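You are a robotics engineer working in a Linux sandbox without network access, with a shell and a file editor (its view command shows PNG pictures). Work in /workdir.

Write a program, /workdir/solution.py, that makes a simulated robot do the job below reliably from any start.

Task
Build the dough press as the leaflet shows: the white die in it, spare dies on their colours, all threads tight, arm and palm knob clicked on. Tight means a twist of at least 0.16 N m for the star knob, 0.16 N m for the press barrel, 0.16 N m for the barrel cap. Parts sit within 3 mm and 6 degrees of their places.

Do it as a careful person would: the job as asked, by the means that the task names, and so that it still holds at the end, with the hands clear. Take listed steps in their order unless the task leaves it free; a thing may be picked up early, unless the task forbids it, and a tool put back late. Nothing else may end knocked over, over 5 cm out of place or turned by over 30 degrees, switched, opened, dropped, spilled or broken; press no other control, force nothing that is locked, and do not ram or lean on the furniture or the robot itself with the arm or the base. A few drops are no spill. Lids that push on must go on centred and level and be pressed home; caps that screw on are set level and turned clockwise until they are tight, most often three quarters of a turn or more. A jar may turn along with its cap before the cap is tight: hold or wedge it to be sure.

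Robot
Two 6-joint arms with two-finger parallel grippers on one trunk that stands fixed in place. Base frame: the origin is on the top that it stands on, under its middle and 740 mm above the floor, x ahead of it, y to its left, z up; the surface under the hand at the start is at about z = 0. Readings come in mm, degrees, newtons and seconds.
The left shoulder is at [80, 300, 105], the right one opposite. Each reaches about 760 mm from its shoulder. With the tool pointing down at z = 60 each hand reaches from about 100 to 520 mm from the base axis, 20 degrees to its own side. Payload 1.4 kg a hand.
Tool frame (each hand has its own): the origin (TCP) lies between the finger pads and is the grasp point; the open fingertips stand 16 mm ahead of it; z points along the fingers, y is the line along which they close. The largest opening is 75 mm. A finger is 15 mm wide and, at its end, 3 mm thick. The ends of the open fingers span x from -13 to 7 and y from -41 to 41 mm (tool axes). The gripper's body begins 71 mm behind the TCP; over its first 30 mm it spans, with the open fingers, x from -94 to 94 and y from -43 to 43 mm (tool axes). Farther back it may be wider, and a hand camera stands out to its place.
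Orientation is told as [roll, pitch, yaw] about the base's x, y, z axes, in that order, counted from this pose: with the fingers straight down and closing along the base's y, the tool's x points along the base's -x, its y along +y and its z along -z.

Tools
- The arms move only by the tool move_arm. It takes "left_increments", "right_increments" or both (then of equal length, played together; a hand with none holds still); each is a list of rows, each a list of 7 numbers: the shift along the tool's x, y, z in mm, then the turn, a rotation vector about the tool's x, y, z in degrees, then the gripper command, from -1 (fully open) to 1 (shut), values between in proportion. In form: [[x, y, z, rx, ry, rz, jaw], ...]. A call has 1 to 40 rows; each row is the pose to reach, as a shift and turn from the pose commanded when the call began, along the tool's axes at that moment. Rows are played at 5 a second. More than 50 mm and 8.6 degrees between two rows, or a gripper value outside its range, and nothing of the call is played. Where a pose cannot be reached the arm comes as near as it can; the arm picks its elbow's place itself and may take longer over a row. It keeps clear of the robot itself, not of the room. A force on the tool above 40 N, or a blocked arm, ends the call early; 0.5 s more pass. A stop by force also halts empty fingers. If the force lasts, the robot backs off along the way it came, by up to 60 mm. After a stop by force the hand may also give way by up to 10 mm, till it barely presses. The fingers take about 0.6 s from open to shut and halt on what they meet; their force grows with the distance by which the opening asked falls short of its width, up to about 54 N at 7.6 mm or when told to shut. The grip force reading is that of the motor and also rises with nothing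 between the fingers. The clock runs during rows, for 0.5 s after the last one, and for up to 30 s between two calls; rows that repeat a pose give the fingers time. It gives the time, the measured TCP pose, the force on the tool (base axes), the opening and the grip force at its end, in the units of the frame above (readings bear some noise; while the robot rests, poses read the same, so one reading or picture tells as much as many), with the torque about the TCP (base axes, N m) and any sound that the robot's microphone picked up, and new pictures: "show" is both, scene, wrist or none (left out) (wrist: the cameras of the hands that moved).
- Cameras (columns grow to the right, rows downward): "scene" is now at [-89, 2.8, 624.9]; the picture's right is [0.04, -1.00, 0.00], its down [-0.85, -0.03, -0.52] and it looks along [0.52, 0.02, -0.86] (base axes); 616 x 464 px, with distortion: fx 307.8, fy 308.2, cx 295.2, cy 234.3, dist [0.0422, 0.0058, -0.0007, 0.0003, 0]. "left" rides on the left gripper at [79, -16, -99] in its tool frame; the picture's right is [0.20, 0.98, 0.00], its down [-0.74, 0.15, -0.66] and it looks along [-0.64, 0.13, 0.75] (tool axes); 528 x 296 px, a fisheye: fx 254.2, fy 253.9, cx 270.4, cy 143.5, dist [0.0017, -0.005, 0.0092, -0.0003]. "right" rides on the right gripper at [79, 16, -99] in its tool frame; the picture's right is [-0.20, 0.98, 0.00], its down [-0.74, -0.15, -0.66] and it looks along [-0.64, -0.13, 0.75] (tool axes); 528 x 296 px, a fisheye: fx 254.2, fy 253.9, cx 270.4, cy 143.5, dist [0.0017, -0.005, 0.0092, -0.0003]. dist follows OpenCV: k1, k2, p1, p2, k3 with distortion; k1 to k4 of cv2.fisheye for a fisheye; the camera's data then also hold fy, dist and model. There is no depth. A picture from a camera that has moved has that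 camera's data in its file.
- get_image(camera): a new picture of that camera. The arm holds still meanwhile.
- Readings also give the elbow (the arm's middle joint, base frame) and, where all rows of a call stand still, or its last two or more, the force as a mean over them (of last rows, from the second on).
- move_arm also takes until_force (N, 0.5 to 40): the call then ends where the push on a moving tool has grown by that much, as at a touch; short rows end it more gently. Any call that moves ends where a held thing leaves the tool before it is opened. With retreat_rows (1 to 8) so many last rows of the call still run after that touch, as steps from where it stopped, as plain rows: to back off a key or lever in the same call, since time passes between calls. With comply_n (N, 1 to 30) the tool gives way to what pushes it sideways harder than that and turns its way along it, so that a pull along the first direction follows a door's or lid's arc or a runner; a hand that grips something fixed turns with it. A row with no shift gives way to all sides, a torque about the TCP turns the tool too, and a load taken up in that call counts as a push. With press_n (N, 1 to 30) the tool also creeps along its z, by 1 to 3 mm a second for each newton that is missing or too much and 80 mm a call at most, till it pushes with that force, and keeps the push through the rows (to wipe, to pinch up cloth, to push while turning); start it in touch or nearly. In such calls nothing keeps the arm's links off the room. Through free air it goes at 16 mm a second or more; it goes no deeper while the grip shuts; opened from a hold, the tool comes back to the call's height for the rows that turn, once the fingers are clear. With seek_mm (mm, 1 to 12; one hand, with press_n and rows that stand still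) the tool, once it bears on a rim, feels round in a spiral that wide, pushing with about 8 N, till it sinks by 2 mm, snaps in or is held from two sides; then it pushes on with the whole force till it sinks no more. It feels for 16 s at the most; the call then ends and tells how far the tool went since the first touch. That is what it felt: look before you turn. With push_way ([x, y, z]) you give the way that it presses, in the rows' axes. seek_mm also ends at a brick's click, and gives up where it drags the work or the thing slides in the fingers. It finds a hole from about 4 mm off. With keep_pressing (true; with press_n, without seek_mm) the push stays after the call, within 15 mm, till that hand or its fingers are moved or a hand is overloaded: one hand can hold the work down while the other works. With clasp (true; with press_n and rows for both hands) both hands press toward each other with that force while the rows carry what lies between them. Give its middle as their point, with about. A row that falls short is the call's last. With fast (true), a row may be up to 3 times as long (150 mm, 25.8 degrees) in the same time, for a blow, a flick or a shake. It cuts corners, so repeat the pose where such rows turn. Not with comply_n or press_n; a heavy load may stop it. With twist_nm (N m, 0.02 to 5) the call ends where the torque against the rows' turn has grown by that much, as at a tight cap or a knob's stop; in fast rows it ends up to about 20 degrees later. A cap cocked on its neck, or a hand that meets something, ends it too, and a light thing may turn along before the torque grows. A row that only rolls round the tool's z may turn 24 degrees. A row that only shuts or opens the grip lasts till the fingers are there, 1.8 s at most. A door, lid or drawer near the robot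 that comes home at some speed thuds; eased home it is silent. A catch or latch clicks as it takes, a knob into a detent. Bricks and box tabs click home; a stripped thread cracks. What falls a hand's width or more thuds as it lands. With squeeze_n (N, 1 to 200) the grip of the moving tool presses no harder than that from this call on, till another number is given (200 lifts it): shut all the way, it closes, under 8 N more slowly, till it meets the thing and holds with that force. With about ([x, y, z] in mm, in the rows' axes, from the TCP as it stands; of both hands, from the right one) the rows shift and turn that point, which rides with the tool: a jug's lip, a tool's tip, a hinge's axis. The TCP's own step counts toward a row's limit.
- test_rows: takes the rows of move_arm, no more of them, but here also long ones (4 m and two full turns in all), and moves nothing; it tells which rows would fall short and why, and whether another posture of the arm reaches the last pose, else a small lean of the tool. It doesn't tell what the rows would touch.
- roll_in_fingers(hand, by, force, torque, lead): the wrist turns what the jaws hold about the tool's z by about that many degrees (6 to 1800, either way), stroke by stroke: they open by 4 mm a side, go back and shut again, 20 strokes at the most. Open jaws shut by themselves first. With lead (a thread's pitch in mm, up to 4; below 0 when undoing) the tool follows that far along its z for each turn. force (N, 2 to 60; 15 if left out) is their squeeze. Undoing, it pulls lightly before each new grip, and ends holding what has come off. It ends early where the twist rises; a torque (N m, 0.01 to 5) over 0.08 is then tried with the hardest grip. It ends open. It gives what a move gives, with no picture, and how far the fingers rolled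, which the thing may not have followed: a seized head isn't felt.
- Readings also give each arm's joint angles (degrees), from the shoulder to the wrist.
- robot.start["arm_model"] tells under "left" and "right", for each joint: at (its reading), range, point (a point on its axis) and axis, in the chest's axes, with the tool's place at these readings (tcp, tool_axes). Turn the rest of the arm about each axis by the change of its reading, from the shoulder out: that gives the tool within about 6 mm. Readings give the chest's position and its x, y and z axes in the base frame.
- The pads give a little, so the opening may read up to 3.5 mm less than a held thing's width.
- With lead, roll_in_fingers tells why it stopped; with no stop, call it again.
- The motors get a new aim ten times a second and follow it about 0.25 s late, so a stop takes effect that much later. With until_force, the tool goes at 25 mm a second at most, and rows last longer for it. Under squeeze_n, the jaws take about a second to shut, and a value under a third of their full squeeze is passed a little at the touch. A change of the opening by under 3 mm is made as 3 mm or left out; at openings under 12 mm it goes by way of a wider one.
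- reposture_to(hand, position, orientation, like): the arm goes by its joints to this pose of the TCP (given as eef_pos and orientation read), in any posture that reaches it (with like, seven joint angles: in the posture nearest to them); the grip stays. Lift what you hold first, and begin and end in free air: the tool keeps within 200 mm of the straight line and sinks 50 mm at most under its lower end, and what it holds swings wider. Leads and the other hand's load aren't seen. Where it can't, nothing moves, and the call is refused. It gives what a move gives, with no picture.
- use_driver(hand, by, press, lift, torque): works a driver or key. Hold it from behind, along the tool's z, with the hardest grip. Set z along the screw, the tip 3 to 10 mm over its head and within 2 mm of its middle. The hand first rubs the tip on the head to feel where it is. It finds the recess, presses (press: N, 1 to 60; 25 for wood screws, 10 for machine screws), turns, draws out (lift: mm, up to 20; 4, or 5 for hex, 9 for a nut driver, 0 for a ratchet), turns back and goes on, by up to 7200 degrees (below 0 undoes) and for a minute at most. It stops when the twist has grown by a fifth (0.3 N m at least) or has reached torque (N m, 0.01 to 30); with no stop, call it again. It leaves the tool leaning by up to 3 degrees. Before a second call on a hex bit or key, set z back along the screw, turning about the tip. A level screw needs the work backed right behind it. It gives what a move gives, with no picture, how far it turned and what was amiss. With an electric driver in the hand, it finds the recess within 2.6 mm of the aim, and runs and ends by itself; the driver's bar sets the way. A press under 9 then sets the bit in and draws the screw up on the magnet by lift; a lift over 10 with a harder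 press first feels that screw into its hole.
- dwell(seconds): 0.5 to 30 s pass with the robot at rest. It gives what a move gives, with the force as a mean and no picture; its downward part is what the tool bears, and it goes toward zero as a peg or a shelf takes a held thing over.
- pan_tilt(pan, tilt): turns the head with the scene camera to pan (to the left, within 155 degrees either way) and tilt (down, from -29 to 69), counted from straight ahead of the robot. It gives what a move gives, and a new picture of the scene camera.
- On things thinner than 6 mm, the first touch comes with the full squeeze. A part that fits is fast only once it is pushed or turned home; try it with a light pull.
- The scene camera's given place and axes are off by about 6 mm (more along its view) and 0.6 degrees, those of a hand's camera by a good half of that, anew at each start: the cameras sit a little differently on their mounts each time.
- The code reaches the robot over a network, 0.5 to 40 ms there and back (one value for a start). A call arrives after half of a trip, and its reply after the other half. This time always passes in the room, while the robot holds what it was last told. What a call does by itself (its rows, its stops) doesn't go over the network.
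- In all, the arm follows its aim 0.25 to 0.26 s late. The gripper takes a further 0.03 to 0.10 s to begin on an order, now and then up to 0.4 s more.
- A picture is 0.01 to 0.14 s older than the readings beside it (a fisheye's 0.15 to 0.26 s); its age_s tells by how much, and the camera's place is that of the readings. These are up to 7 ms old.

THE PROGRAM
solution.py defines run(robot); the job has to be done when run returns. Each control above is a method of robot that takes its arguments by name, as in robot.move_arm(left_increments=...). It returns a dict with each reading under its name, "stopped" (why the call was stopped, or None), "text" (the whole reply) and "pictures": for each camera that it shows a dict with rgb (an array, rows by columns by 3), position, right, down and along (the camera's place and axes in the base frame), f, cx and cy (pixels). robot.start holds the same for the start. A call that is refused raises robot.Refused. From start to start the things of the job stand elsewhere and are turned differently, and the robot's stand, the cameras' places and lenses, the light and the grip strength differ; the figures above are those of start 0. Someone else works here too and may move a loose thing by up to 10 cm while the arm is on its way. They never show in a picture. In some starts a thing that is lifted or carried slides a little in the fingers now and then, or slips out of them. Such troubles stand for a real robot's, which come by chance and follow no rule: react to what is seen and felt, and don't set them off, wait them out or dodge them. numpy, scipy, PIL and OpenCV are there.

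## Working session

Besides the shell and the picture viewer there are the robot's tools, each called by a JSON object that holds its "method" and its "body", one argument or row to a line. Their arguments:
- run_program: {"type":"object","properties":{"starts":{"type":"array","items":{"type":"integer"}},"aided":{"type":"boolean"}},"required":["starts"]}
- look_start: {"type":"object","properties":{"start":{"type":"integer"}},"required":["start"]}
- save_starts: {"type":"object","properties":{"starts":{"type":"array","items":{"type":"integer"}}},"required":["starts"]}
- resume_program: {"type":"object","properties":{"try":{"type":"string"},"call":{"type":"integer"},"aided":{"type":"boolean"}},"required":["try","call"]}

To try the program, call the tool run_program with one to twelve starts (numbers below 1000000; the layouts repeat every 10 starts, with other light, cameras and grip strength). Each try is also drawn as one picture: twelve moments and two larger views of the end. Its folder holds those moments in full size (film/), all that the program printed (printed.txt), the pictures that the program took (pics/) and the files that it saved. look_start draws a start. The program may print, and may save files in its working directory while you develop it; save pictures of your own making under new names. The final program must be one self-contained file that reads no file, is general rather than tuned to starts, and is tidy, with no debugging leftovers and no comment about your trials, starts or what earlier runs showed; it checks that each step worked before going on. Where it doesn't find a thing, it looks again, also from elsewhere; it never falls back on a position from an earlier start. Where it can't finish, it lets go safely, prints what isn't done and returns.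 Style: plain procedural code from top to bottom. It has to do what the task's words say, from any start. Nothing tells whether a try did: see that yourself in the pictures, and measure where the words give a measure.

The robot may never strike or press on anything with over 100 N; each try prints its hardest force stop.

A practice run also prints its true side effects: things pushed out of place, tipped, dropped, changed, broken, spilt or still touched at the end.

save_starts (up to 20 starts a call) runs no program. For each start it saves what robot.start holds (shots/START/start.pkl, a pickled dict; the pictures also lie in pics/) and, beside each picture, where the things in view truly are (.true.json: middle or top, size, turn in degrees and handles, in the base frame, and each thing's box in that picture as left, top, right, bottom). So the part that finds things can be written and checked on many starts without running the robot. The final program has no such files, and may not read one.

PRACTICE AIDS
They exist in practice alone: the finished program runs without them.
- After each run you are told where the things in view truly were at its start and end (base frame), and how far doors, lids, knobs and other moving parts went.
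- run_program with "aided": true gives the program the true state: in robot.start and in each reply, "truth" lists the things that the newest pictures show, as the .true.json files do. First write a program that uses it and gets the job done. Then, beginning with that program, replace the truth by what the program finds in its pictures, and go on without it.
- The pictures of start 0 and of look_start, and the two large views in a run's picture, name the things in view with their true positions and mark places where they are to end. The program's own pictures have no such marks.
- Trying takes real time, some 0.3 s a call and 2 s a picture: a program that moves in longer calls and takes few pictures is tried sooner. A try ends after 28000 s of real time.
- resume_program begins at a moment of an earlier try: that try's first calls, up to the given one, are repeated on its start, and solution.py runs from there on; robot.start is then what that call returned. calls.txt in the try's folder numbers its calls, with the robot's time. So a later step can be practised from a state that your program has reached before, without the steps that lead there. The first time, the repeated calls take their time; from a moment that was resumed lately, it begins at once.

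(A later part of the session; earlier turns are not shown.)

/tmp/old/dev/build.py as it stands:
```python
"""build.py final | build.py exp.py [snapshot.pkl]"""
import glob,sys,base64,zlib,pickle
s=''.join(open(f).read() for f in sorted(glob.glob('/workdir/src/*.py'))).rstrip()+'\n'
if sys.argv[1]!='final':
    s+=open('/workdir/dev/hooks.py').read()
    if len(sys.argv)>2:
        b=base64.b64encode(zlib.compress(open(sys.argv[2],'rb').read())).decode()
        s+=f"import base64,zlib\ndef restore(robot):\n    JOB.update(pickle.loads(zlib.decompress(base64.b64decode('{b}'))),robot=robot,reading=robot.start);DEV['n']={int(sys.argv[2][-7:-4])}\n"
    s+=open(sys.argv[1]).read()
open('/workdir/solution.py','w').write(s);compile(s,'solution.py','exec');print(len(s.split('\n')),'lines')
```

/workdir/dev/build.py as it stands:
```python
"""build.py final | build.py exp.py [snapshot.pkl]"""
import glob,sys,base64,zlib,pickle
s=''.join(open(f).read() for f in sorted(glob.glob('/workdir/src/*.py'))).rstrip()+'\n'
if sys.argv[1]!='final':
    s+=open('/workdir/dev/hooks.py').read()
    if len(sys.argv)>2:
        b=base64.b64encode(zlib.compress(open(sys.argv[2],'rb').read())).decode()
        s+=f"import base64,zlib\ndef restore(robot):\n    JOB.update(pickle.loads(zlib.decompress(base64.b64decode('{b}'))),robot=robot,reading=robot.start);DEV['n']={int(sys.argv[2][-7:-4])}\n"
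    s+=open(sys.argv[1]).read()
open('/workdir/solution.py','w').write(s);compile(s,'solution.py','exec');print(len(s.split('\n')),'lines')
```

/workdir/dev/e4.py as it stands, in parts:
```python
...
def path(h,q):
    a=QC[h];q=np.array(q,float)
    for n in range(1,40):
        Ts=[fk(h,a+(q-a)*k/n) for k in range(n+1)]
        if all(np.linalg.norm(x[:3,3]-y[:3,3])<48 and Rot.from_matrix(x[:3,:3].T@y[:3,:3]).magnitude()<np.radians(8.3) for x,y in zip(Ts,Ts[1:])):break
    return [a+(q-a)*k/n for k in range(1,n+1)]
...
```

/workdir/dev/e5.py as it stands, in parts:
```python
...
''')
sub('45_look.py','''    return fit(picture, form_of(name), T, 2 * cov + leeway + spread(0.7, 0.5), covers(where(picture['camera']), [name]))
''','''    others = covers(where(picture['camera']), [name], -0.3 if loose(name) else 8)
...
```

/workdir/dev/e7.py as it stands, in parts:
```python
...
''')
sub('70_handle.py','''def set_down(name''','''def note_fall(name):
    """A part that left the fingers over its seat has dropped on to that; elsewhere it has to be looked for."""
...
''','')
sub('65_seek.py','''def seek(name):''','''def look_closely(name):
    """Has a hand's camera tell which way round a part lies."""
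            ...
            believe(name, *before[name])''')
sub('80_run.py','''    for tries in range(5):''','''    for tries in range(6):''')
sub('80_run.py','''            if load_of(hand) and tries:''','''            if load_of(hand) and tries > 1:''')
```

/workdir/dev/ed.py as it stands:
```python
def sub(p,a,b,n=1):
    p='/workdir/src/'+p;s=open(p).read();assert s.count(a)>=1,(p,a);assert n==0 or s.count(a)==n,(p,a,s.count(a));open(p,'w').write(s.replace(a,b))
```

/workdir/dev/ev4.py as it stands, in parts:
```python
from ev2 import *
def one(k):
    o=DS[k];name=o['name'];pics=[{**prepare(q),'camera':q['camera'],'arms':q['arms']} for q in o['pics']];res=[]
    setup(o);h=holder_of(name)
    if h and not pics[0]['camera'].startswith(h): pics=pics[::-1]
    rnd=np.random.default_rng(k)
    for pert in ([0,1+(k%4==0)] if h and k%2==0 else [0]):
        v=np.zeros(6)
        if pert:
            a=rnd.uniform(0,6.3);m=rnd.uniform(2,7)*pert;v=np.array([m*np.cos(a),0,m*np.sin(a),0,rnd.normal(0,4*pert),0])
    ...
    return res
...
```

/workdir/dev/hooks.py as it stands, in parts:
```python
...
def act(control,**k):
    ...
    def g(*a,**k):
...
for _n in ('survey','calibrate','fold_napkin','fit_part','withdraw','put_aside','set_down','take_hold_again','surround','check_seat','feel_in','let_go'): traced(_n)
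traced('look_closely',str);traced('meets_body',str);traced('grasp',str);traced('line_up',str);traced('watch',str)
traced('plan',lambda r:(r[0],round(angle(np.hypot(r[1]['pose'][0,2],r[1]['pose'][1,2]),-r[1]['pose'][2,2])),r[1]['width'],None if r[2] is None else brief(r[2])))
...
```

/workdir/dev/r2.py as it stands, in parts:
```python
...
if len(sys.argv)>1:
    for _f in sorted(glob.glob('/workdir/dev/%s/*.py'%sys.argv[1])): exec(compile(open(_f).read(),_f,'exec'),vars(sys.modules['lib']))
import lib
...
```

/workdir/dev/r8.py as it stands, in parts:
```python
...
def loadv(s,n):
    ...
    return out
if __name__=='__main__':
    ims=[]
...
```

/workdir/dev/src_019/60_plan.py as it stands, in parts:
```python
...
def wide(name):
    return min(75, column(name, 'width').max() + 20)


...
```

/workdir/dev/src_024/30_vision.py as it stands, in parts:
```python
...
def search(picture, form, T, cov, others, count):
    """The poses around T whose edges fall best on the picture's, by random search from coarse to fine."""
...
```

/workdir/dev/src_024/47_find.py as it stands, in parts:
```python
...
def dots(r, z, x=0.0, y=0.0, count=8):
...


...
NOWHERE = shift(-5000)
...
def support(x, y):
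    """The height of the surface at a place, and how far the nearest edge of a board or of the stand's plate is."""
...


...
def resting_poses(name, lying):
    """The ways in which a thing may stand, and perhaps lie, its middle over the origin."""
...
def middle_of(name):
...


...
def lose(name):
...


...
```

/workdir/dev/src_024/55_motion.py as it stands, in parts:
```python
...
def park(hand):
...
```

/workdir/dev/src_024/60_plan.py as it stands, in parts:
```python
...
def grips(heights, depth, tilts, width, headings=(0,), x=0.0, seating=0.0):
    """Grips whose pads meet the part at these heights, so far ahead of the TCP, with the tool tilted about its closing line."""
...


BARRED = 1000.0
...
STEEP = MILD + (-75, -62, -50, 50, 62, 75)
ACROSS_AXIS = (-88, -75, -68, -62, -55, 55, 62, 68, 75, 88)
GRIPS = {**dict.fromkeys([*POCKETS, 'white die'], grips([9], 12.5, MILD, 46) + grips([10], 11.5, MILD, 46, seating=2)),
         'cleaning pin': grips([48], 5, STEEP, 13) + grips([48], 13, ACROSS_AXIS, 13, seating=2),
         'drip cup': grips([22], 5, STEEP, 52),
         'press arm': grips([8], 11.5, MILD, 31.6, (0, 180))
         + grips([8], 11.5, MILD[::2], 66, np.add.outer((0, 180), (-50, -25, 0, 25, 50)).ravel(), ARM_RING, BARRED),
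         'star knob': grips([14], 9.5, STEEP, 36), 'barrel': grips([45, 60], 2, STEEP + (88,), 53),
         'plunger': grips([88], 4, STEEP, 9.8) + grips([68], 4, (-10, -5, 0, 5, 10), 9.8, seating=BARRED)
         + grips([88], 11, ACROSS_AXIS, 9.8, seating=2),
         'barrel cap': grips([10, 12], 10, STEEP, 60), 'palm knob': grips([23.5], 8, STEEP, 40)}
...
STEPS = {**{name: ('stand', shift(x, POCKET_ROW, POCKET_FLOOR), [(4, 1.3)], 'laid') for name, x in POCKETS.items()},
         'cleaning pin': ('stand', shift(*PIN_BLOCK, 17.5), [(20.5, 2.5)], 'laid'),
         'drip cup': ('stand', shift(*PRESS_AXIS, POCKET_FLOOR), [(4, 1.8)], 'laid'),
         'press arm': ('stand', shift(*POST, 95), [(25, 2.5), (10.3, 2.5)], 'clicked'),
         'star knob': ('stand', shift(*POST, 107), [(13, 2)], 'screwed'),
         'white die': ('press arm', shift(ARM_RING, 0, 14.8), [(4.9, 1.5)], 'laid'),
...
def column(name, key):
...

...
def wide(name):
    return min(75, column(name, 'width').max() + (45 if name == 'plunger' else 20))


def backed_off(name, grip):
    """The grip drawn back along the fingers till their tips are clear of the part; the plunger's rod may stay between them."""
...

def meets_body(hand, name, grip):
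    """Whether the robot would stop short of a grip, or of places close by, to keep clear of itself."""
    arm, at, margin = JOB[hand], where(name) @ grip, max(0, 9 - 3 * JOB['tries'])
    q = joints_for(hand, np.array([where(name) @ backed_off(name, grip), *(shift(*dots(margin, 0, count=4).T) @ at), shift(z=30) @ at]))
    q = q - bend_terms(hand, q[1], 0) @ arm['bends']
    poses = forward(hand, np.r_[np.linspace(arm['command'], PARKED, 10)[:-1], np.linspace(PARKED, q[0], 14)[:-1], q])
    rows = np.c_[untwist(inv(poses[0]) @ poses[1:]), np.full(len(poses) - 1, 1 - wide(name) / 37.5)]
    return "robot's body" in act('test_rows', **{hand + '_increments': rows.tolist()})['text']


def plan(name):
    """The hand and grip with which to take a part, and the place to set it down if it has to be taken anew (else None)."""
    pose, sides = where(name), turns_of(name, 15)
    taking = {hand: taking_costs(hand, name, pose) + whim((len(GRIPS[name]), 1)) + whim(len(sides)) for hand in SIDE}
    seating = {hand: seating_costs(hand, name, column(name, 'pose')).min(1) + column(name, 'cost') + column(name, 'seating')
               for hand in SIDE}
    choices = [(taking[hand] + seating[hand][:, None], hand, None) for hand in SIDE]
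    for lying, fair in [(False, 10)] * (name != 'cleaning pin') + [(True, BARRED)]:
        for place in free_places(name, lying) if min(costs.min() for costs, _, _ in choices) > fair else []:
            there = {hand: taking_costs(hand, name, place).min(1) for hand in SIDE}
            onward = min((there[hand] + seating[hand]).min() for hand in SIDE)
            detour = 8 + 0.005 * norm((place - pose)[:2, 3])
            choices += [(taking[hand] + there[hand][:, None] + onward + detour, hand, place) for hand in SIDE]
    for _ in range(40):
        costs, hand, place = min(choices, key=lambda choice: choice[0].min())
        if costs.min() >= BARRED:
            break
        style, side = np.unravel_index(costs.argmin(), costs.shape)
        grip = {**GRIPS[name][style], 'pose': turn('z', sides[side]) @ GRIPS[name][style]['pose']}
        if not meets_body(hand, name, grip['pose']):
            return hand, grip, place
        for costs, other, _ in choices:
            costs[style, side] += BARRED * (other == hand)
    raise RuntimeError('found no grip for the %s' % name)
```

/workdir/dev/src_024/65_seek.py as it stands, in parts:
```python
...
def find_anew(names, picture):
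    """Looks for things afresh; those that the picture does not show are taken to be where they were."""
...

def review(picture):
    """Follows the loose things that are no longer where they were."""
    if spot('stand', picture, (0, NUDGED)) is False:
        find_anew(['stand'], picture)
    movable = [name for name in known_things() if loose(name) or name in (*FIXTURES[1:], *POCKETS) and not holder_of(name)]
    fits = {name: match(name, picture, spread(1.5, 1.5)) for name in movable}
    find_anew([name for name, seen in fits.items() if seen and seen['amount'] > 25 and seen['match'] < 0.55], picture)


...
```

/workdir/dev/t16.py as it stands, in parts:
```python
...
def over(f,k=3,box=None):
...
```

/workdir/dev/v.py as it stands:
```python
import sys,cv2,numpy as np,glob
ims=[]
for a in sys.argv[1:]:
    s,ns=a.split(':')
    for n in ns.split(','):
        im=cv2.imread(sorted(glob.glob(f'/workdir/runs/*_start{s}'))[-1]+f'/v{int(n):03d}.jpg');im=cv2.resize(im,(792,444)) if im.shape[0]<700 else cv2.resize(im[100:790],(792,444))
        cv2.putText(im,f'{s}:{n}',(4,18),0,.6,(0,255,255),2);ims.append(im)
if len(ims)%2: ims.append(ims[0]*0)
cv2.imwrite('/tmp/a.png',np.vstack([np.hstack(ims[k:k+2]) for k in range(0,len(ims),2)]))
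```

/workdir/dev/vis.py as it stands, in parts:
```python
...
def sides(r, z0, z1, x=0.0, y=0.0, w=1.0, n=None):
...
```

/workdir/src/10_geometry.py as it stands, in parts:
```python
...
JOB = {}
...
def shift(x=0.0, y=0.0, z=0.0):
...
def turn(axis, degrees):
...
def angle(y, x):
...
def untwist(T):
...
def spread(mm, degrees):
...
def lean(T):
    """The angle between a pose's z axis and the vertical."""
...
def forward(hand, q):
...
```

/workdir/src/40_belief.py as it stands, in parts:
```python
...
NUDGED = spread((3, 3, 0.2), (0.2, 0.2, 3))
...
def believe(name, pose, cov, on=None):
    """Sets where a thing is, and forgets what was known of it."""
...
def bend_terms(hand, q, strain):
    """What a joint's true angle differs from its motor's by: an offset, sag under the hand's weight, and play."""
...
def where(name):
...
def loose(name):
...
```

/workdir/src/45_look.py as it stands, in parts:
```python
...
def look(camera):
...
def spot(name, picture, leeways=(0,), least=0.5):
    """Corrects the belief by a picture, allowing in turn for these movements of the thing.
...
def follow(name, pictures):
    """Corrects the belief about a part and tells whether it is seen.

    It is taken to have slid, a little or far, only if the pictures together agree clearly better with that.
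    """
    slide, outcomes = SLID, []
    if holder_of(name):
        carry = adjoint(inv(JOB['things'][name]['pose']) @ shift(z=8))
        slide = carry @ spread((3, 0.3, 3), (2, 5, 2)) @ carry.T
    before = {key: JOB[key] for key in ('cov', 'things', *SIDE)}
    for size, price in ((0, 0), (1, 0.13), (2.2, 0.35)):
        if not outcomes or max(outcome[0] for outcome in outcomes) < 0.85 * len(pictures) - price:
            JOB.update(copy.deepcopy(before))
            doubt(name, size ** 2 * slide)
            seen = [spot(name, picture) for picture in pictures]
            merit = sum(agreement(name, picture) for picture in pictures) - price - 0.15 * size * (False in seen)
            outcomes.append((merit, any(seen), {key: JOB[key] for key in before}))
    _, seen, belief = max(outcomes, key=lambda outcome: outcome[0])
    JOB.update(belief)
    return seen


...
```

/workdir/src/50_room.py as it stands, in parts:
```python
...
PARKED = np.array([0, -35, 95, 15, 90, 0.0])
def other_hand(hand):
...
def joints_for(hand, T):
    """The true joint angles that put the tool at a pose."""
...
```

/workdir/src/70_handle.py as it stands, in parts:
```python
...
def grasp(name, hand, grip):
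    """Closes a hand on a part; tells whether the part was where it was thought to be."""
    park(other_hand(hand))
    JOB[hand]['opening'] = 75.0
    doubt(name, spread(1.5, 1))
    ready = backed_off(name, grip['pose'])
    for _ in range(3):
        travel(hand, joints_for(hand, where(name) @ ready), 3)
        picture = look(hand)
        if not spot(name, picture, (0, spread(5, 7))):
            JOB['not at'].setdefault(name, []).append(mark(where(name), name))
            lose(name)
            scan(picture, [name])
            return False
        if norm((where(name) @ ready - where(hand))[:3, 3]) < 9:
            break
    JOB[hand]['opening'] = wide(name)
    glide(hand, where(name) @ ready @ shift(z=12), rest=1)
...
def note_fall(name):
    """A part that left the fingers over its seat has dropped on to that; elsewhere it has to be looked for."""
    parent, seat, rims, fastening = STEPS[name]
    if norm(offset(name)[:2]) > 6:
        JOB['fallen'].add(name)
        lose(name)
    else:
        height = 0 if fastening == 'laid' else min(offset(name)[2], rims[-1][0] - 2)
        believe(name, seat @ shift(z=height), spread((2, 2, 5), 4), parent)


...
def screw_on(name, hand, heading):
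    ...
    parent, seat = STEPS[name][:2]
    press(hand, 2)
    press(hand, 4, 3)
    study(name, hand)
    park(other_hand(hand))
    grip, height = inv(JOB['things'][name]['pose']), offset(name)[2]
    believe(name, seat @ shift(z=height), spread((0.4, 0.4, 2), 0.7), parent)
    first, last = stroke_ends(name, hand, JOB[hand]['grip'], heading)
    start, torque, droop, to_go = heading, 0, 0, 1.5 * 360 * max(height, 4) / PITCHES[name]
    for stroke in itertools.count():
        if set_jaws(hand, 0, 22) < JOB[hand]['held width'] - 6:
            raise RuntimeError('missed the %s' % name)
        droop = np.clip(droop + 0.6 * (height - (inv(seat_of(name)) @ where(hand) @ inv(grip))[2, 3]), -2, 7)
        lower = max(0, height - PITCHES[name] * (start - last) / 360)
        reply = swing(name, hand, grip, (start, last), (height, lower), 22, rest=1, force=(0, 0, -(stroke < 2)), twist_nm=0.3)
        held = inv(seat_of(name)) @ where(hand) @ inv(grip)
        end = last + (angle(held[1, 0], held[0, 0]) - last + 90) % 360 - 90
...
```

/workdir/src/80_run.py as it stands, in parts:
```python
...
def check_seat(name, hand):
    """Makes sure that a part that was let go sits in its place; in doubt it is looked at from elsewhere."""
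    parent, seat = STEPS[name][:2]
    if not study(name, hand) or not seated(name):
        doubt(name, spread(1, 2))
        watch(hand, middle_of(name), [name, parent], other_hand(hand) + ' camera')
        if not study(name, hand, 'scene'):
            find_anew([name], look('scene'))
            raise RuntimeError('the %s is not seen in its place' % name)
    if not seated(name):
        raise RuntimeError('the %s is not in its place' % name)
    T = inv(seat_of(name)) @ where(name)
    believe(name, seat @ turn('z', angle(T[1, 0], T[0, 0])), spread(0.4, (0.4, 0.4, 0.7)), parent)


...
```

```bash
cd /workdir/dev; cat > /tmp/e1.py <<'E'
import sys; sys.path.insert(0,'/workdir/dev')
from ed import sub
sub('45_look.py',"""            seen = [spot(name, picture) for picture in pictures]
            merit""","""            seen = [spot(name, picture) for picture in pictures]
            pictures = [picture for picture, sight in zip(pictures, seen) if size or sight is not None]
            merit""")
sub('45_look.py',"It is taken to have slid, a little or far, only if the pictures together agree clearly better with that.","It is taken to have slid, a little or far, only if the pictures that show it agree clearly better with that.")
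sub('65_seek.py',"""def review(picture):
    \"\"\"Follows the loose things that are no longer where they were.\"\"\"
    if spot('stand', picture, (0, NUDGED)) is False:
        find_anew(['stand'], picture)
""","""def follow_stand(picture):
    if spot('stand', picture, (0, NUDGED)) is False:
        find_anew(['stand'], picture)


def review(picture):
    \"\"\"Follows the loose things that are no longer where they were.\"\"\"
    follow_stand(picture)
""")
sub('65_seek.py',"""    \"\"\"Learns an arm's errors by looking at the stand from two places.\"\"\"""","""    \"\"\"Learns an arm's errors by looking at the stand from two places; the head camera tells if that was moved meanwhile.\"\"\"""")
sub('65_seek.py',"""        picture = look(hand)
        if not spot('stand', picture):""","""        follow_stand(look('scene'))
        picture = look(hand)
        if not spot('stand', picture):""")
sub('70_handle.py',"1.5 * 360 * max(height, 4)","2.2 * 360 * max(height, 4)")
sub('80_run.py',"""            find_anew([name], look('scene'))
""","""            JOB['fallen'].add(name)
            find_anew([name], look('scene'))
""")
s=open('/workdir/src/60_plan.py').read()
a=s.index('def meets_body');b=s.index('def plan(')
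s=s[:a]+'''def body_cost(hand, name, grip):
    """What it costs if the robot would stop short of a grip, or of places 4 or 9 mm beside it, to keep clear of itself."""
    park(other_hand(hand))
    arm, at = JOB[hand], where(name) @ grip
    beside = shift(*np.r_[dots(4, 0, count=4), dots(9, 0, count=4)].T) @ at
    q = joints_for(hand, np.array([where(name) @ backed_off(name, grip), at, shift(z=30) @ at, *beside]))
    q = q - bend_terms(hand, q[1], 0) @ arm['bends']
    poses = forward(hand, np.r_[np.linspace(arm['command'], PARKED, 10)[:-1], np.linspace(PARKED, q[0], 14)[:-1], q])
    rows = np.c_[untwist(inv(poses[0]) @ poses[1:]), np.full(len(poses) - 1, 1 - wide(name) / 37.5)]
    barred = re.search(r"row (\\d+): the arm would meet the robot's body", act('test_rows', **{hand + '_increments': rows.tolist()})['text'])
    return (12, 40, BARRED)[min(2, (len(rows) - int(barred[1])) // 4)] if barred else 0


'''+s[b:]
a=s.index('    for _ in range(40):\n        costs, hand, place')
s=s[:a]+'''    tested = set()
    while len(tested) < 60:
        costs, hand, place = min(choices, key=lambda choice: choice[0].min())
        if costs.min() >= BARRED:
            break
        style, side = np.unravel_index(costs.argmin(), costs.shape)
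        grip = {**GRIPS[name][style], 'pose': turn('z', sides[side]) @ GRIPS[name][style]['pose']}
        extra = 0 if (hand, style, side) in tested else body_cost(hand, name, grip['pose'])
        if not extra:
            return hand, grip, place
        tested.add((hand, style, side))
        for costs, other, _ in choices:
            costs[style, side] += extra * (other == hand)
    JOB['fallen'].add(name)
    lose(name)
    raise RuntimeError('found no grip for the %s' % name)


'''
open('/workdir/src/60_plan.py','w').write(s)
E
python3 /tmp/e1.py; head -20 ../src/10_geometry.py; sed -i "s/traced('meets_body',str)/traced('body_cost',str)/" hooks.py; grep -ln meets_body *.py; cat sim.py | head -80
```

```text
"""Builds the dough press: the left hand assembles, the right hand passes parts over.

Lengths are in mm, angles in degrees, poses are 4 x 4 matrices in the base frame.
"""
import copy
import itertools

import cv2
import numpy as np
from numpy.linalg import inv, norm
from scipy.spatial import ConvexHull, cKDTree
from scipy.spatial.transform import Rotation

JOB = {}


# ---------------------------------------------------------------- poses

def shift(x=0.0, y=0.0, z=0.0):
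    x, y, z = np.broadcast_arrays(x, y, z)
"""dry run of solution.py (dev build) with a simple kinematic world and oracle vision (finds crashes / logic errors): sim.py layout"""
import sys,pickle,os,numpy as np
i=int(sys.argv[1]);SV,ST,LTS=pickle.load(open('/tmp/ds.pkl','rb'));L=LTS[i]
R=pickle.load(open(f'/workdir/shots/{i}/start.pkl','rb'));os.makedirs(f'/tmp/dry{i}',exist_ok=True);os.chdir(f'/tmp/dry{i}')
src=open('/workdir/solution.py').read()
G={};exec(compile(src,'solution.py','exec'),G)
for k in 'shift turn twist untwist inv norm apply forward inverse DOWN SHAPES STEPS SIDE JOB LAG spread angle lean true_pose GRIPS PITCHES Rotation'.split(): globals()[k]=G[k]
HEAD={1:-123,2:-170,3:-46,4:73,5:12,6:79,7:45,8:-66,9:120};W={}
L.setdefault('white die',dict(centre=[553,441,6],yaw=0,size=[46,46,12]));L.setdefault('green die',dict(centre=[521,532,6],yaw=0,size=[46,46,12]));L.setdefault('leaflet',dict(centre=[560,100,0],yaw=-90))
for n,t in L.items():
    if n in SHAPES:
        P=true_pose(n,t)
        if n=='cleaning pin':P=shift(*t['centre'][:2],8.5)
        if n=='barrel' and t.get('tilt',0)>45:P=shift(*t['centre'])@turn('z',HEAD[i])@turn('y',93)@shift(z=-42.5)
        W[n]=P
seat=lambda n:W[STEPS[n][0]]@STEPS[n][1]
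class Robot:
    class Refused(Exception): pass
    def __init__(s):
        s.r=dict(R);s.start=dict(R);s.T={};s.q={};s.held={};s.left={};s.cam={};s.eye=G['given_pose'](R['pictures']['scene']);s.sp=R['pictures']['scene'];s.text=''
        for h in SIDE:
            a,b,c=R[h+'_orientation'];s.T[h]=shift(*R[h+'_eef_pos'])@turn('z',c)@turn('y',b)@turn('x',a)@DOWN;s.q[h]=inverse(h,s.T[h]);s.cam[h]=inv(s.T[h])@G['given_pose'](R['pictures'][h])
    def tool(s,h): return forward(h,s.q[h]+G['bend_terms'](h,s.q[h],inverse(h,s.T[h])-s.q[h])@G['BENDS'])
    def out(s,stopped=None,**k):
        for h in s.T: T=forward(h,s.q[h]);s.r[h+'_eef_pos']=T[:3,3].tolist();s.r[h+'_orientation']=Rotation.from_matrix((T@DOWN)[:3,:3]).as_euler('xyz',degrees=True).tolist()
        s.r.pop('pictures',0);t=s.text;s.text='';return dict(s.r,text=t,stopped=stopped,truth=[],**k)
    def move_arm(s,**k):
        stop=None
        for h in s.T:
            if h+'_increments' in k:
                w=np.array(k[h+'_increments']);T0=s.T[h];s.r['time']+=.2*len(w)+.5;s.r[h+'_wrist_torque']=[0,0,0.05]
                st=untwist(inv(twist(np.r_[np.zeros((1,6)),w[:-1,:6]]))@twist(w[:,:6]));lim=3 if k.get('fast') else 1
                if norm(st[:,:3],axis=1).max()>50*lim or norm(st[:,3:],axis=1).max()>8.6*lim or abs(w[:,6]).max()>1: raise s.Refused('rows too long')
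                for row in w:
                    s.T[h]=T0@twist(row[:6]);c=inverse(h,s.T[h]);before=s.tool(h);q0=s.q[h]
                    if h in s.held: c=c-G['lead_for'](h,s.q[h],0)
                    s.q[h]=np.clip(s.q[h],c-LAG,c+LAG)
                    if h in s.held:
                        n,g=s.held[h];d=inv(seat(n))@s.tool(h)@g;floor=0
                        if norm(d[:2,3])<12 and d[2,3]<30 and n in PITCHES:
                            s.left.setdefault(n,5.9);e=inv(before)@s.tool(h);r=angle(*(s.tool(h)@inv(before))[1::-1,0]);s.left[n]=s.left[n]+min(r,0)*PITCHES[n]/360;floor=max(s.left[n],0)
                            if s.left[n]<0:
                                s.r[h+'_wrist_torque']=[0,0,.6]
                                if 'twist_nm' in k: stop='the torque grew'
                        if norm(d[:2,3])<(40 if d[2,3]<0 else 12) and d[2,3]<floor and d[2,3]>-80 and (n,'near') in s.left:
                            if d[2,3]<-8 and STEPS[n][3]=='clicked': s.text='heard: snap'
                            s.q[h]=s.q[h]+inverse(h,seat(n)@shift(z=floor)@inv(shift(*d[:3,3]))@d@inv(g))-inverse(h,s.tool(h))
                        if norm(d[:2,3])<5 and d[2,3]<20: s.left[n,'near']=1
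                        W[n]=s.tool(h)@g
                        if stop: s.T[h]=forward(h,s.q[h]);break
                o=(1-w[-1,6])*37.5
                if o<1 and h not in s.held:
                    T=s.tool(h);c=[(norm(apply(inv(T)@W[n],np.array([g['pose']@[0,0,g['depth'],1]])[:,:3])[0]-(0,0,g['depth'])),n,g['width']) for n in GRIPS for g in GRIPS[n]];d,n,wd=min(c)
                    if d<8: s.held[h]=(n,inv(T)@W[n]);s.r[h+'_opening']=wd-1
                    else: s.r[h+'_opening']=0
                elif o>1:
                    s.r[h+'_opening']=o
                    if h in s.held:
                        n,g=s.held.pop(h);d=inv(seat(n))@W[n];yaw=turn('z',angle(d[1,0],d[0,0]))
                        if norm(d[:2,3])<9: W[n]=seat(n)@yaw@shift(z=max(0,s.left.get(n,0)))
                        else: W[n]=shift(*W[n][:2,3],G['support'](*W[n][:2,3])[0][0])@turn('z',angle(W[n][1,0],W[n][0,0]))
        return s.out(stop)
    def reposture_to(s,hand,**k): s.T[hand]=forward(hand,s.q[hand]);s.r['time']+=1;return s.out()
    def test_rows(s,**k): return {'text':'ok'}
    def pan_tilt(s,**k): s.r['time']+=1;return s.out(pictures={'scene':s.sp})
    def get_image(s,camera): return {'pictures':{camera:R['pictures'][camera]},'text':'','stopped':None}
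rb=Robot()
def eye(c): return rb.eye if c=='scene camera' else rb.tool(c.split()[0])@rb.cam[c.split()[0]]
def match(name,picture,leeway):
    c=picture['camera'];T,_,cov=G['relative'](name,c);form=G['form_of'](name)
    if name in SIDE: true=inv(rb.cam[name])
    else: true=inv(eye(c))@W[name]
    if len(G['visible'](picture,form,T,[]))<12: return None
    I=np.diag([9,9,9,4,4,4.]);d=untwist(inv(T)@true)
    if name in STEPS and name!='press arm': true=true@turn('z',-angle(*(inv(T)@true)[1::-1,0]));I[5,5]=0;d=untwist(inv(T)@true)
    st=d@inv(2*cov+leeway+spread(.7,.5))@d
    return {'pose':true,'information':I,'pull':np.zeros(6),'match':.9 if st<20 else .2,'amount':50,'strain':st,'pixels':np.zeros((1,2)),'hits':np.ones(1)}
def scan(picture,names):
    for n in names:
        if G['lost'](n) and n in W: G['believe'](n,W[n],spread((50,50,.5),(1,1,10)));G['learn'](n,picture['camera'],inv(eye(picture['camera']))@W[n],np.eye(6)/4)
```

```bash
cd /workdir/dev; python3 v.py 256:626,628 258:167,172
```

```text
(no output)
```

View /tmp/a.png

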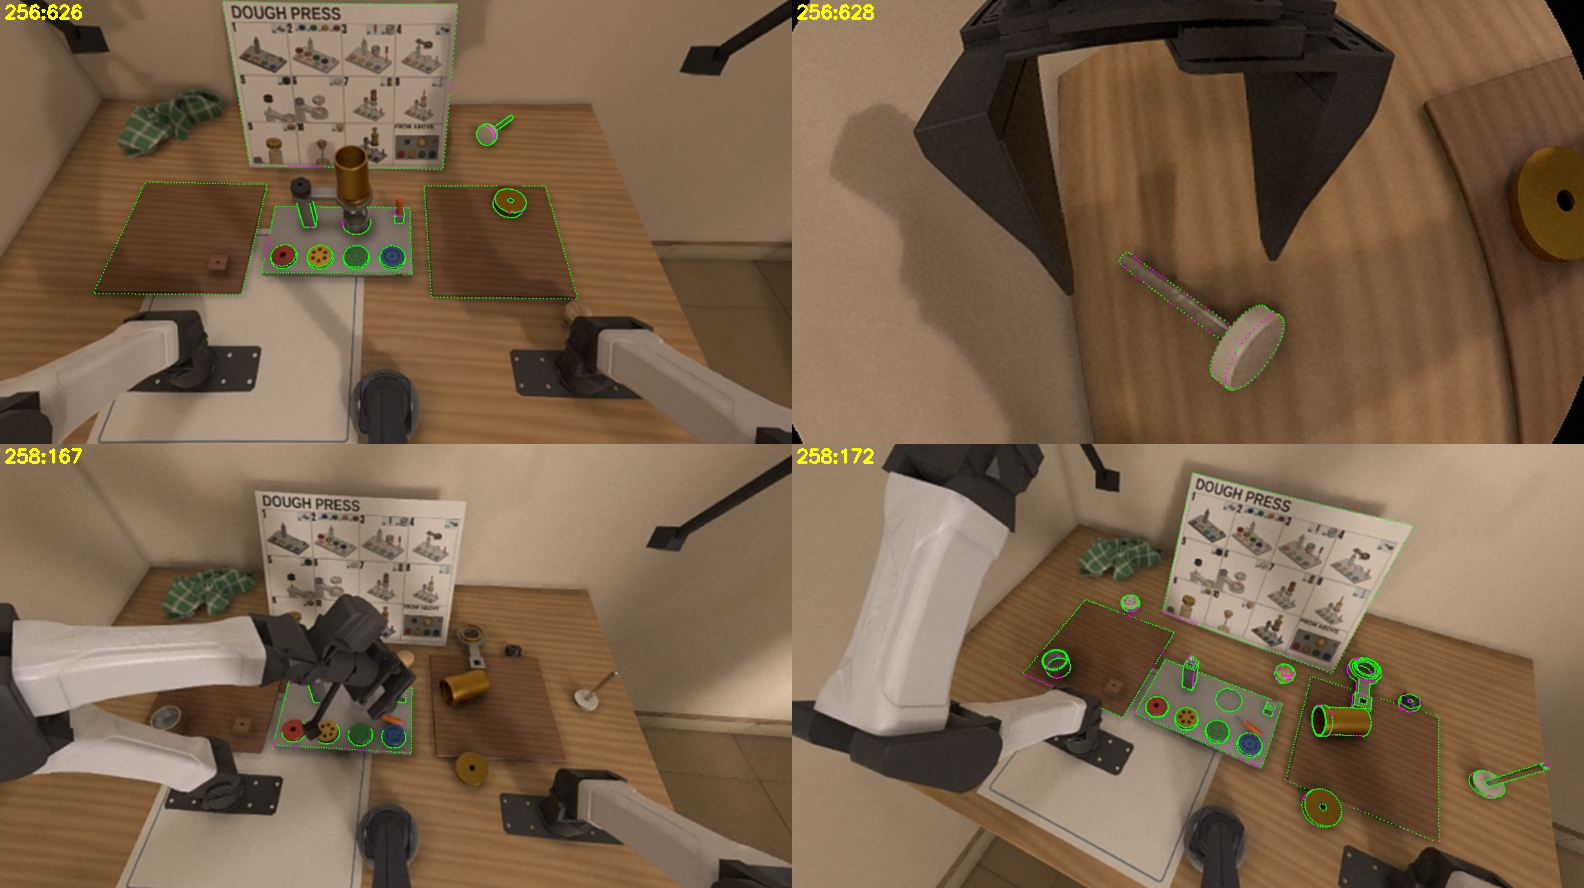

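```bash
cd /workdir/dev; cat > /tmp/e2.py <<'E'
import sys; sys.path.insert(0,'/workdir/dev')
from ed import sub
sub('10_geometry.py',"import itertools\n","import itertools\nimport re\n")
sub('10_geometry.py',"Builds the dough press: the left hand assembles, the right hand passes parts over.","Builds the dough press part by part, as its leaflet shows: one hand fits a part while the other watches.")
sub('60_plan.py',"ACROSS_AXIS = (-88, -75, -68, -62, -55, 55, 62, 68, 75, 88)\n","ACROSS_AXIS = (-88, -75, -68, -62, -55, 55, 62, 68, 75, 88)\nFROM_BELOW = (-135, -120, -105, 105, 120, 135)\n")
sub('60_plan.py',"""grips([48], 13, ACROSS_AXIS, 13, seating=2),""","""grips([48], 13, ACROSS_AXIS, 13, seating=2)
         + grips([40], 13, FROM_BELOW, 13, seating=BARRED),""")
sub('60_plan.py',"""'barrel': grips([45, 60], 2, STEEP + (88,), 53),""","""
         'barrel': grips([45, 60], 2, STEEP + (88,), 53) + grips([35], 2, FROM_BELOW, 53, seating=BARRED),""")
sub('60_plan.py',"STEEP, 36), \n","STEEP, 36),\n")
sub('60_plan.py',"""grips([88], 11, ACROSS_AXIS, 9.8, seating=2),""","""grips([88], 11, ACROSS_AXIS, 9.8, seating=2) + grips([5], 6, FROM_BELOW, 46, seating=BARRED),""")
sub('60_plan.py',"column(name, 'width').max() + (45 if name == 'plunger' else 20))","column(name, 'width').max() + 20)")
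E
python3 /tmp/e2.py; cat > r13.py <<'E'
# can a part that lies anywhere be got? r13.py name
from r8 import *
import lib
from multiprocessing import Pool
name=sys.argv[1]
lib.act=lambda *a,**k:{'text':''};lib.park=lambda h:0
def one(a):
    x,y,h,tilt=a
    pic,T=loadv(256,628)
    for n in STEPS:
        if loose(n) and n!=name: believe(n,NOWHERE,spread(0,0))
    if name in JOB['done']:
        for n in list(STEPS)[list(STEPS).index(name):]:
            if n in JOB['done']: JOB['done'].remove(n);believe(n,NOWHERE,spread(0,0))
    R=resting_poses(name,True);R=R[abs(lean(R)-tilt)<3][0]
    P=shift(x,y,support(np.array(x),np.array(y))[0])@turn('z',h)@R
    believe(name,P,spread(1,1));t=time.time()
    try: hand,g,pl=plan(name);r='%s %d w%d %s'%(hand[0],angle(np.hypot(g['pose'][0,2],g['pose'][1,2]),-g['pose'][2,2]),g['width'],'-' if pl is None else 'stand' if lean(pl)<5 else 'lie')
    except RuntimeError as e: r='NONE'
    return a,r,round(time.time()-t)
if __name__=='__main__':
    tilt=float(sys.argv[2]);A=[(x,y,h,tilt) for x,y in eval(sys.argv[3]) for h in eval(sys.argv[4])]
    pic,T=loadv(256,628);print(JOB['walls'],middle_of('plunger'),where('plunger')[:3,2])
    with Pool(2) as P:
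        for r in P.imap(one,A): print(r)
E
OMP_NUM_THREADS=1 python3 r13.py plunger 100 "[(606,-258)]" "[-45,0,45,90,135,180,225,270]"
```

```text
[690.63 686.15] [ 608.15 -259.59   14.42] [ 0.73 -0.66 -0.17]multiprocessing.pool.RemoteTraceback: 
"""
Traceback (most recent call last):
  File "/workdir/dev/r13.py", line 18, in one
    try: hand,g,pl=plan(name);r='%s %d w%d %s'%(hand[0],angle(np.hypot(g['pose'][0,2],g['pose'][1,2]),-g['pose'][2,2]),g['width'],'-' if pl is None else 'stand' if lean(pl)<5 else 'lie')
                   ~~~~^^^^^^
  File "/workdir/src/60_plan.py", line 168, in plan
    taking = {hand: taking_costs(hand, name, pose) + whim((len(GRIPS[name]), 1)) + whim(len(sides)) for hand in SIDE}
                    ~~~~~~~~~~~~^^^^^^^^^^^^^^^^^^
  File "/workdir/src/60_plan.py", line 107, in taking_costs
    return handling_costs(hand, name, pose, grip, 30) + column(name, 'cost')[:, None] + cloth_risk(name, pose @ grip)
           ~~~~~~~~~~~~~~^^^^^^^^^^^^^^^^^^^^^^^^^^^^
  File "/workdir/src/60_plan.py", line 95, in handling_costs
    return strain_of(hand, np.stack([at, (at + away) / 2, away, shift(z=rise) @ at], -3), wide(name), name)
  File "/workdir/src/60_plan.py", line 79, in strain_of
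    spare, leeway = slack(hand, q).min(-1), 4 if load_of(hand) else 2
                                                 ~~~~~~~^^^^^^
  File "/workdir/src/50_room.py", line 44, in load_of
    return next(((name, JOB['things'][name]['pose']) for name in known_things() if JOB['things'][name]['on'] == hand), None)
                                                                 ~~~~~~~~~~~~^^
  File "/workdir/src/40_belief.py", line 136, in known_things
    return [name for name in SHAPES if not lost(name)]
                                           ~~~~^^^^^^
ValueError: The truth value of an array with more than one element is ambiguous. Use a.any() or a.all()
"""

The above exception was the direct cause of the following exception:

Traceback (most recent call last):
  File "/workdir/dev/r13.py", line 25, in <module>
    for r in P.imap(one,A): print(r)
             ~~~~~~^^^^^^^
ValueError: The truth value of an array with more than one element is ambiguous. Use a.any() or a.all()
```

```bash
cd /workdir/dev; sed -i 's/support(np.array(x),np.array(y))\[0\])/float(support(np.array([x]),np.array([y]))[0].ravel()[0]))/' r13.py; OMP_NUM_THREADS=1 python3 r13.py plunger 100 "[(606,-258)]" "[-45,0,45,90,135,180,225,270]"
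```

```text
[690.63 686.15] [ 608.15 -259.59   14.42] [ 0.73 -0.66 -0.17]
((606, -258, -45, 100.0), 'r 119 w46 lie', 6)
((606, -258, 0, 100.0), 'r 119 w46 lie', 6)
((606, -258, 45, 100.0), 'r 119 w46 lie', 6)
((606, -258, 90, 100.0), 'NONE', 6)
((606, -258, 135, 100.0), 'NONE', 6)
((606, -258, 180, 100.0), 'r 62 w9 -', 2)
((606, -258, 225, 100.0), 'r 62 w9 -', 2)
((606, -258, 270, 100.0), 'NONE', 6)
```

```bash
cd /workdir/runs; tail -n 2 027_start25*/printed.txt | cut -c1-200; wc -l 027_start257/calls.txt; grep -c get_image 027_start257/calls.txt; cd ../dev; (time OMP_NUM_THREADS=1 python3 ev4.py) 2>&1 | cut -c1-400
```

```text
==> 027_start255/printed.txt <==

[555] real 1812 s, sim 1117 s, cpu 298 s

==> 027_start256/printed.txt <==

[658] real 2245 s, sim 1279 s, cpu 239 s

==> 027_start257/printed.txt <==
the dough press is built
[840] real 2510 s, sim 1426 s, cpu 188 s

==> 027_start258/printed.txt <==

[234] real 698 s, sim 451 s, cpu 145 s
840 027_start257/calls.txt
194
0 503 mean 1.11 >2 30 >3 5 >5 1 unseen 0 time 0.42
    [('blue die', '202', 183, True, 3), ('blue die', '202', 186, True, 3), ('blue die', '202', 191, True, 4), ('blue die', '203', 349, True, 4), ('barrel cap', '249', 582, True, 6)]
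1 89 mean 1.36 >2 15 >3 3 >5 1 unseen 0 time 0.48
    [('blue die', '210', 101, True, 4), ('cleaning pin', '220', 160, True, 5), ('white die', '221', 343, True, 6)]
2 100 mean 1.91 >2 21 >3 13 >5 7 unseen 1 time 0.50
    [('red die', '203', 30, True, 5), ('red die', '203', 96, True, 6), ('blue die', '203', 349, True, 7), ('blue die', '203', 383, True, 3), ('red die', '214', 27, True, 4), ('red die', '214', 53, True, 4), ('plunger', '221', 487, True, 5), ('white die', '223', 351, True, 7), ('red die', '224', 31, True, 4), ('white die', '224', 412, True, 7), ('blue die', '248', 149, True, 4), ('cleaning pin', '2

real	2m41.480s
user	5m8.501s
sys	0m3.122s
```

```bash
cd /workdir/dev; cat f1.py; python3 build.py f1.py; (OMP_NUM_THREADS=1 timeout 400 python3 sim.py 5 2>&1 | tail -4 | cut -c1-300) & (OMP_NUM_THREADS=1 timeout 400 python3 sim.py 8 2>&1 | tail -4 | cut -c1-300); wait
```

```text
DEV['most']=5
run=guarded(run)
2145 lines
the dough press is built
[581] real 93 s, sim 800 s, cpu 92 s
{}
the dough press is built
[587] real 94 s, sim 834 s, cpu 94 s
{}
```

{"method": "run_program", "body": {
  "starts": [260,263,265,268],
  "aided": true
}}

```text
start 260: the program ran to its end; ended at 1210 s after 708 calls; force stops 0; side effects: none; picture: runs/028_start260/film.png
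truly, at the start (base frame, mm): dough press stand middle [238.0, 96.0, 60.0], turned -88.0 degrees; green press die middle [331.0, 491.0, 14.0], turned -66.0 degrees; white press die middle [462.0, 448.0, 6.0], turned -173.0 degrees; red press die middle [363.0, 167.0, 6.0], turned -2.0 degrees; blue press die middle [377.0, 312.0, 14.0], turned 180.0 degrees; yellow press die middle [260.0, 379.0, 14.0], turned -180.0 degrees; steel drip cup middle [180.0, 439.0, 25.0], turned -180.0 degrees; cleaning pin middle [183.0, 297.0, 39.0], turned -180.0 degrees; press plunger middle [151.0, -258.0, 66.0], turned -74.0 degrees; press arm middle [333.0, -152.0, 18.0], turned -86.0 degrees; star knob middle [426.0, -310.0, 10.0], turned 154.0 degrees; press barrel middle [245.0, -115.0, 51.0], turned -176.0 degrees; barrel cap middle [194.0, -407.0, 8.0], turned 175.0 degrees; palm knob middle [170.0, -137.0, 25.0], turned -160.0 degrees; die board middle [260.0, 379.0, 15.0], turned -90.0 degrees; dough press leaflet middle [530.0, 125.0, 133.0], turned -90.0 degrees
truly, at the end (base frame, mm): dough press stand middle [238.0, 97.0, 60.0], turned -88.0 degrees; green press die middle [197.0, 62.0, 18.0], turned -155.0 degrees; red press die middle [193.0, 193.0, 18.0], turned -51.0 degrees; blue press die middle [198.0, -4.0, 18.0], turned 101.0 degrees; yellow press die middle [195.0, 129.0, 18.0], turned 61.0 degrees; steel drip cup middle [275.0, 67.0, 29.0], turned 41.0 degrees; cleaning pin middle [286.0, -14.0, 48.0], turned 82.0 degrees; press plunger middle [274.0, 67.0, 180.0], turned 17.0 degrees; press arm middle [273.0, 104.0, 105.0], turned -89.0 degrees; star knob middle [272.0, 158.0, 117.0], turned -89.0 degrees; press barrel middle [274.0, 68.0, 150.0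], turned -156.0 degrees; barrel cap middle [274.0, 68.0, 188.0], turned -124.0 degrees; palm knob middle [274.0, 67.0, 240.0], turned -126.0 degrees
[533] TROUBLE ('plunger',) the plunger is not in its place
the dough press is built
[708] real 2191 s, sim 1210 s, cpu 186 s

start 263: the program ran to its end; ended at 1413 s after 763 calls; force stops 0; side effects: none; picture: runs/028_start263/film.png
truly, at the start (base frame, mm): dough press stand middle [283.0, 92.0, 60.0], turned -88.0 degrees; green press die middle [593.0, 360.0, 7.0], turned -98.0 degrees; white press die middle [513.0, 376.0, 6.0], turned -136.0 degrees; red press die middle [412.0, 139.0, 6.0], turned -67.0 degrees; blue press die middle [325.0, 604.0, 6.0], turned 25.0 degrees; yellow press die middle [310.0, 379.0, 14.0], turned -180.0 degrees; steel drip cup middle [309.0, 470.0, 25.0], turned 27.0 degrees; cleaning pin middle [233.0, 297.0, 39.0], turned -180.0 degrees; press plunger middle [222.0, -165.0, 66.0], turned -56.0 degrees; press arm middle [337.0, -149.0, 18.0], turned -67.0 degrees; star knob middle [198.0, -239.0, 18.0], turned -86.0 degrees; press barrel middle [286.0, -414.0, 29.0], turned 22.0 degrees; barrel cap middle [544.0, -305.0, 8.0], turned -142.0 degrees; palm knob middle [497.0, -195.0, 17.0], turned 1.0 degrees; die board middle [310.0, 379.0, 15.0], turned -90.0 degrees; press parts board middle [310.0, -206.0, 4.0], turned -90.0 degrees
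truly, at the end (base frame, mm): dough press stand middle [283.0, 92.0, 60.0], turned -88.0 degrees; green press die middle [243.0, 56.0, 18.0], turned -144.0 degrees; red press die middle [236.0, 189.0, 18.0], turned -115.0 degrees; blue press die middle [246.0, -9.0, 18.0], turned -3.0 degrees; yellow press die middle [240.0, 124.0, 18.0], turned 53.0 degrees; steel drip cup middle [321.0, 63.0, 29.0], turned -71.0 degrees; cleaning pin middle [333.0, -18.0, 48.0], turned 103.0 degrees; press plunger middle [321.0, 64.0, 180.0], turned 1.0 degrees; press arm middle [319.0, 100.0, 105.0], turned -88.0 degrees; star knob middle [317.0, 153.0, 117.0], turned 132.0 degrees; press barrel middle [321.0, 64.0, 150.0], turned -112.0 degrees; barrel cap middle [321.0, 64.0, 188.0], turned -70.0 degrees; palm knob middle [321.0, 64.0, 240.0], turned 23.0 degrees
[282] TROUBLE ('star knob',) missed the star knob
the dough press is built
[763] real 2579 s, sim 1413 s, cpu 216 s

start 265: the program ran to its end; ended at 1007 s after 652 calls; force stops 0; side effects: green napkin was pushed out of place; press base is still touched; picture: runs/028_start265/film.png
truly, at the start (base frame, mm): dough press stand middle [234.0, 90.0, 60.0], turned -88.0 degrees; green press die middle [371.0, 299.0, 14.0], turned -97.0 degrees; white press die middle [299.0, 308.0, 14.0], turned -6.0 degrees; red press die middle [368.0, 199.0, 6.0], turned 155.0 degrees; blue press die middle [270.0, 605.0, 6.0], turned -56.0 degrees; yellow press die middle [260.0, 379.0, 14.0], turned -180.0 degrees; steel drip cup middle [514.0, 406.0, 17.0], turned -99.0 degrees; cleaning pin middle [183.0, 297.0, 39.0], turned -180.0 degrees; press plunger middle [170.0, -392.0, 58.0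], turned -109.0 degrees; press arm middle [336.0, -250.0, 18.0], turned 22.0 degrees; star knob middle [207.0, -289.0, 18.0], turned -152.0 degrees; press barrel middle [-8.0, -152.0, 29.0], turned 13.0 degrees; barrel cap middle [346.0, -414.0, 8.0], turned -28.0 degrees; palm knob middle [265.0, -374.0, 17.0], turned -110.0 degrees; press parts board middle [272.0, -204.0, 4.0], turned -90.0 degrees; die board middle [260.0, 379.0, 15.0], turned -90.0 degrees
truly, at the end (base frame, mm): dough press stand middle [234.0, 90.0, 60.0], turned -88.0 degrees; green press die middle [194.0, 57.0, 18.0], turned -85.0 degrees; white press die middle [299.0, 308.0, 14.0], turned -6.0 degrees; red press die middle [188.0, 187.0, 18.0], turned 108.0 degrees; blue press die middle [197.0, -10.0, 18.0], turned -154.0 degrees; yellow press die middle [192.0, 122.0, 18.0], turned 62.0 degrees; steel drip cup middle [273.0, 63.0, 32.0], turned -165.0 degrees; cleaning pin middle [284.0, -19.0, 48.0], turned 83.0 degrees; press plunger middle [170.0, -392.0, 58.0], turned -109.0 degrees; press arm middle [271.0, 98.0, 105.0], turned -87.0 degrees; star knob middle [435.0, 304.0, 17.0], turned -137.0 degrees; press barrel middle [-8.0, -152.0, 29.0], turned 13.0 degrees; barrel cap middle [346.0, -414.0, 8.0], turned -28.0 degrees; palm knob middle [265.0, -374.0, 17.0], turned -110.0 degrees; green checked napkin middle [291.0, -24.0, 25.0], its own corners [[411.0, 88.0, 1.0], [371.0, -60.0, 4.0], [232.0, 86.0, 18.0], [337.0, -34.0, 64.0]], 24% lying open; die board middle [260.0, 379.0, 15.0], turned -90.0 degrees
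[192] TROUBLE ('drip cup',) the drip cup slipped out of the fingers
[306] TROUBLE ('drip cup',) the drip cup does not go in
[387] TROUBLE ('drip cup',) the drip cup does not go in
[419] TROUBLE ('drip cup',) the left arm stopped: a pose was out of reach
[499] TROUBLE ('press arm',) the press arm slipped out of the fingers
[652] TROUBLE ('star knob',) missed the star knob
[652] g('<<',name,*w,show(r));return r
  File "solution.py", line 1959, in fit_part
    FASTEN[fastening](name, hand, heading)
    ~~~~~~~~~~~~~~~~~^^^^^^^^^^^^^^^^^^^^^
  File "solution.py", line 1858, in screw_on
    raise RuntimeError('missed the %s' % name)
RuntimeError: missed the star knob

During handling of the above exception, another exception occurred:

Traceback (most recent call last):
  File "solution.py", line 2089, in run
    try: f(robot)
         ~^^^^^^^
  File "solution.py", line 2026, in run
    going = persist(fit_part, to_do[0])
  File "solution.py", line 1996, in persist
    if attempt(action, *arguments):
       ~~~~~~~^^^^^^^^^^^^^^^^^^^^
  File "solution.py", line 2140, in attempt
    if DEV['troubles']>DEV.get('most',99): raise Exception('too many troubles')
                                           ^^^^^^^^^^^^^^^^^^^^^^^^^^^^^^^^^^^^
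Exception: too many troubles

[652] real 3004 s, sim 1007 s, cpu 274 s

start 268: the program ran to its end; ended at 1360 s after 762 calls; force stops 0; side effects: none; picture: runs/028_start268/film.png
truly, at the start (base frame, mm): dough press stand middle [225.0, 99.0, 60.0], turned -89.0 degrees; green press die middle [536.0, 373.0, 7.0], turned -10.0 degrees; white press die middle [425.0, 395.0, 6.0], turned 105.0 degrees; red press die middle [413.0, 569.0, 6.0], turned -165.0 degrees; blue press die middle [237.0, 564.0, 6.0], turned -79.0 degrees; yellow press die middle [260.0, 379.0, 14.0], turned 180.0 degrees; steel drip cup middle [180.0, 439.0, 25.0], turned 180.0 degrees; cleaning pin middle [183.0, 297.0, 39.0], turned 180.0 degrees; press plunger middle [302.0, -404.0, 58.0], turned -141.0 degrees; press arm middle [427.0, -177.0, 16.0], turned 3.0 degrees; star knob middle [420.0, -269.0, 13.0], turned 124.0 degrees; press barrel middle [298.0, -143.0, 37.0], turned -65.0 degrees; barrel cap middle [131.0, -150.0, 13.0], turned -69.0 degrees; palm knob middle [372.0, -18.0, 17.0], turned 97.0 degrees; press parts board middle [281.0, -206.0, 4.0], turned -88.0 degrees; die board middle [260.0, 379.0, 15.0], turned -90.0 degrees
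truly, at the end (base frame, mm): dough press stand middle [226.0, 99.0, 60.0], turned -90.0 degrees; green press die middle [185.0, 65.0, 18.0], turned 105.0 degrees; red press die middle [184.0, 198.0, 18.0], turned 36.0 degrees; blue press die middle [184.0, -1.0, 18.0], turned -160.0 degrees; yellow press die middle [185.0, 133.0, 18.0], turned 59.0 degrees; steel drip cup middle [262.0, 69.0, 29.0], turned 41.0 degrees; cleaning pin middle [271.0, -13.0, 48.0], turned 80.0 degrees; press plunger middle [262.0, 69.0, 180.0], turned -50.0 degrees; press arm middle [263.0, 105.0, 105.0], turned -90.0 degrees; star knob middle [262.0, 159.0, 117.0], turned -140.0 degrees; press barrel middle [263.0, 69.0, 150.0], turned -97.0 degrees; barrel cap middle [263.0, 69.0, 188.0], turned 70.0 degrees; palm knob middle [262.0, 69.0, 240.0], turned 97.0 degrees
[547] TROUBLE ('barrel',) the right arm stopped: a pose was out of reach
[551] TROUBLE ('right',) the right arm stopped: a pose was out of reach
the dough press is built
[762] real 2547 s, sim 1360 s, cpu 219 s
```

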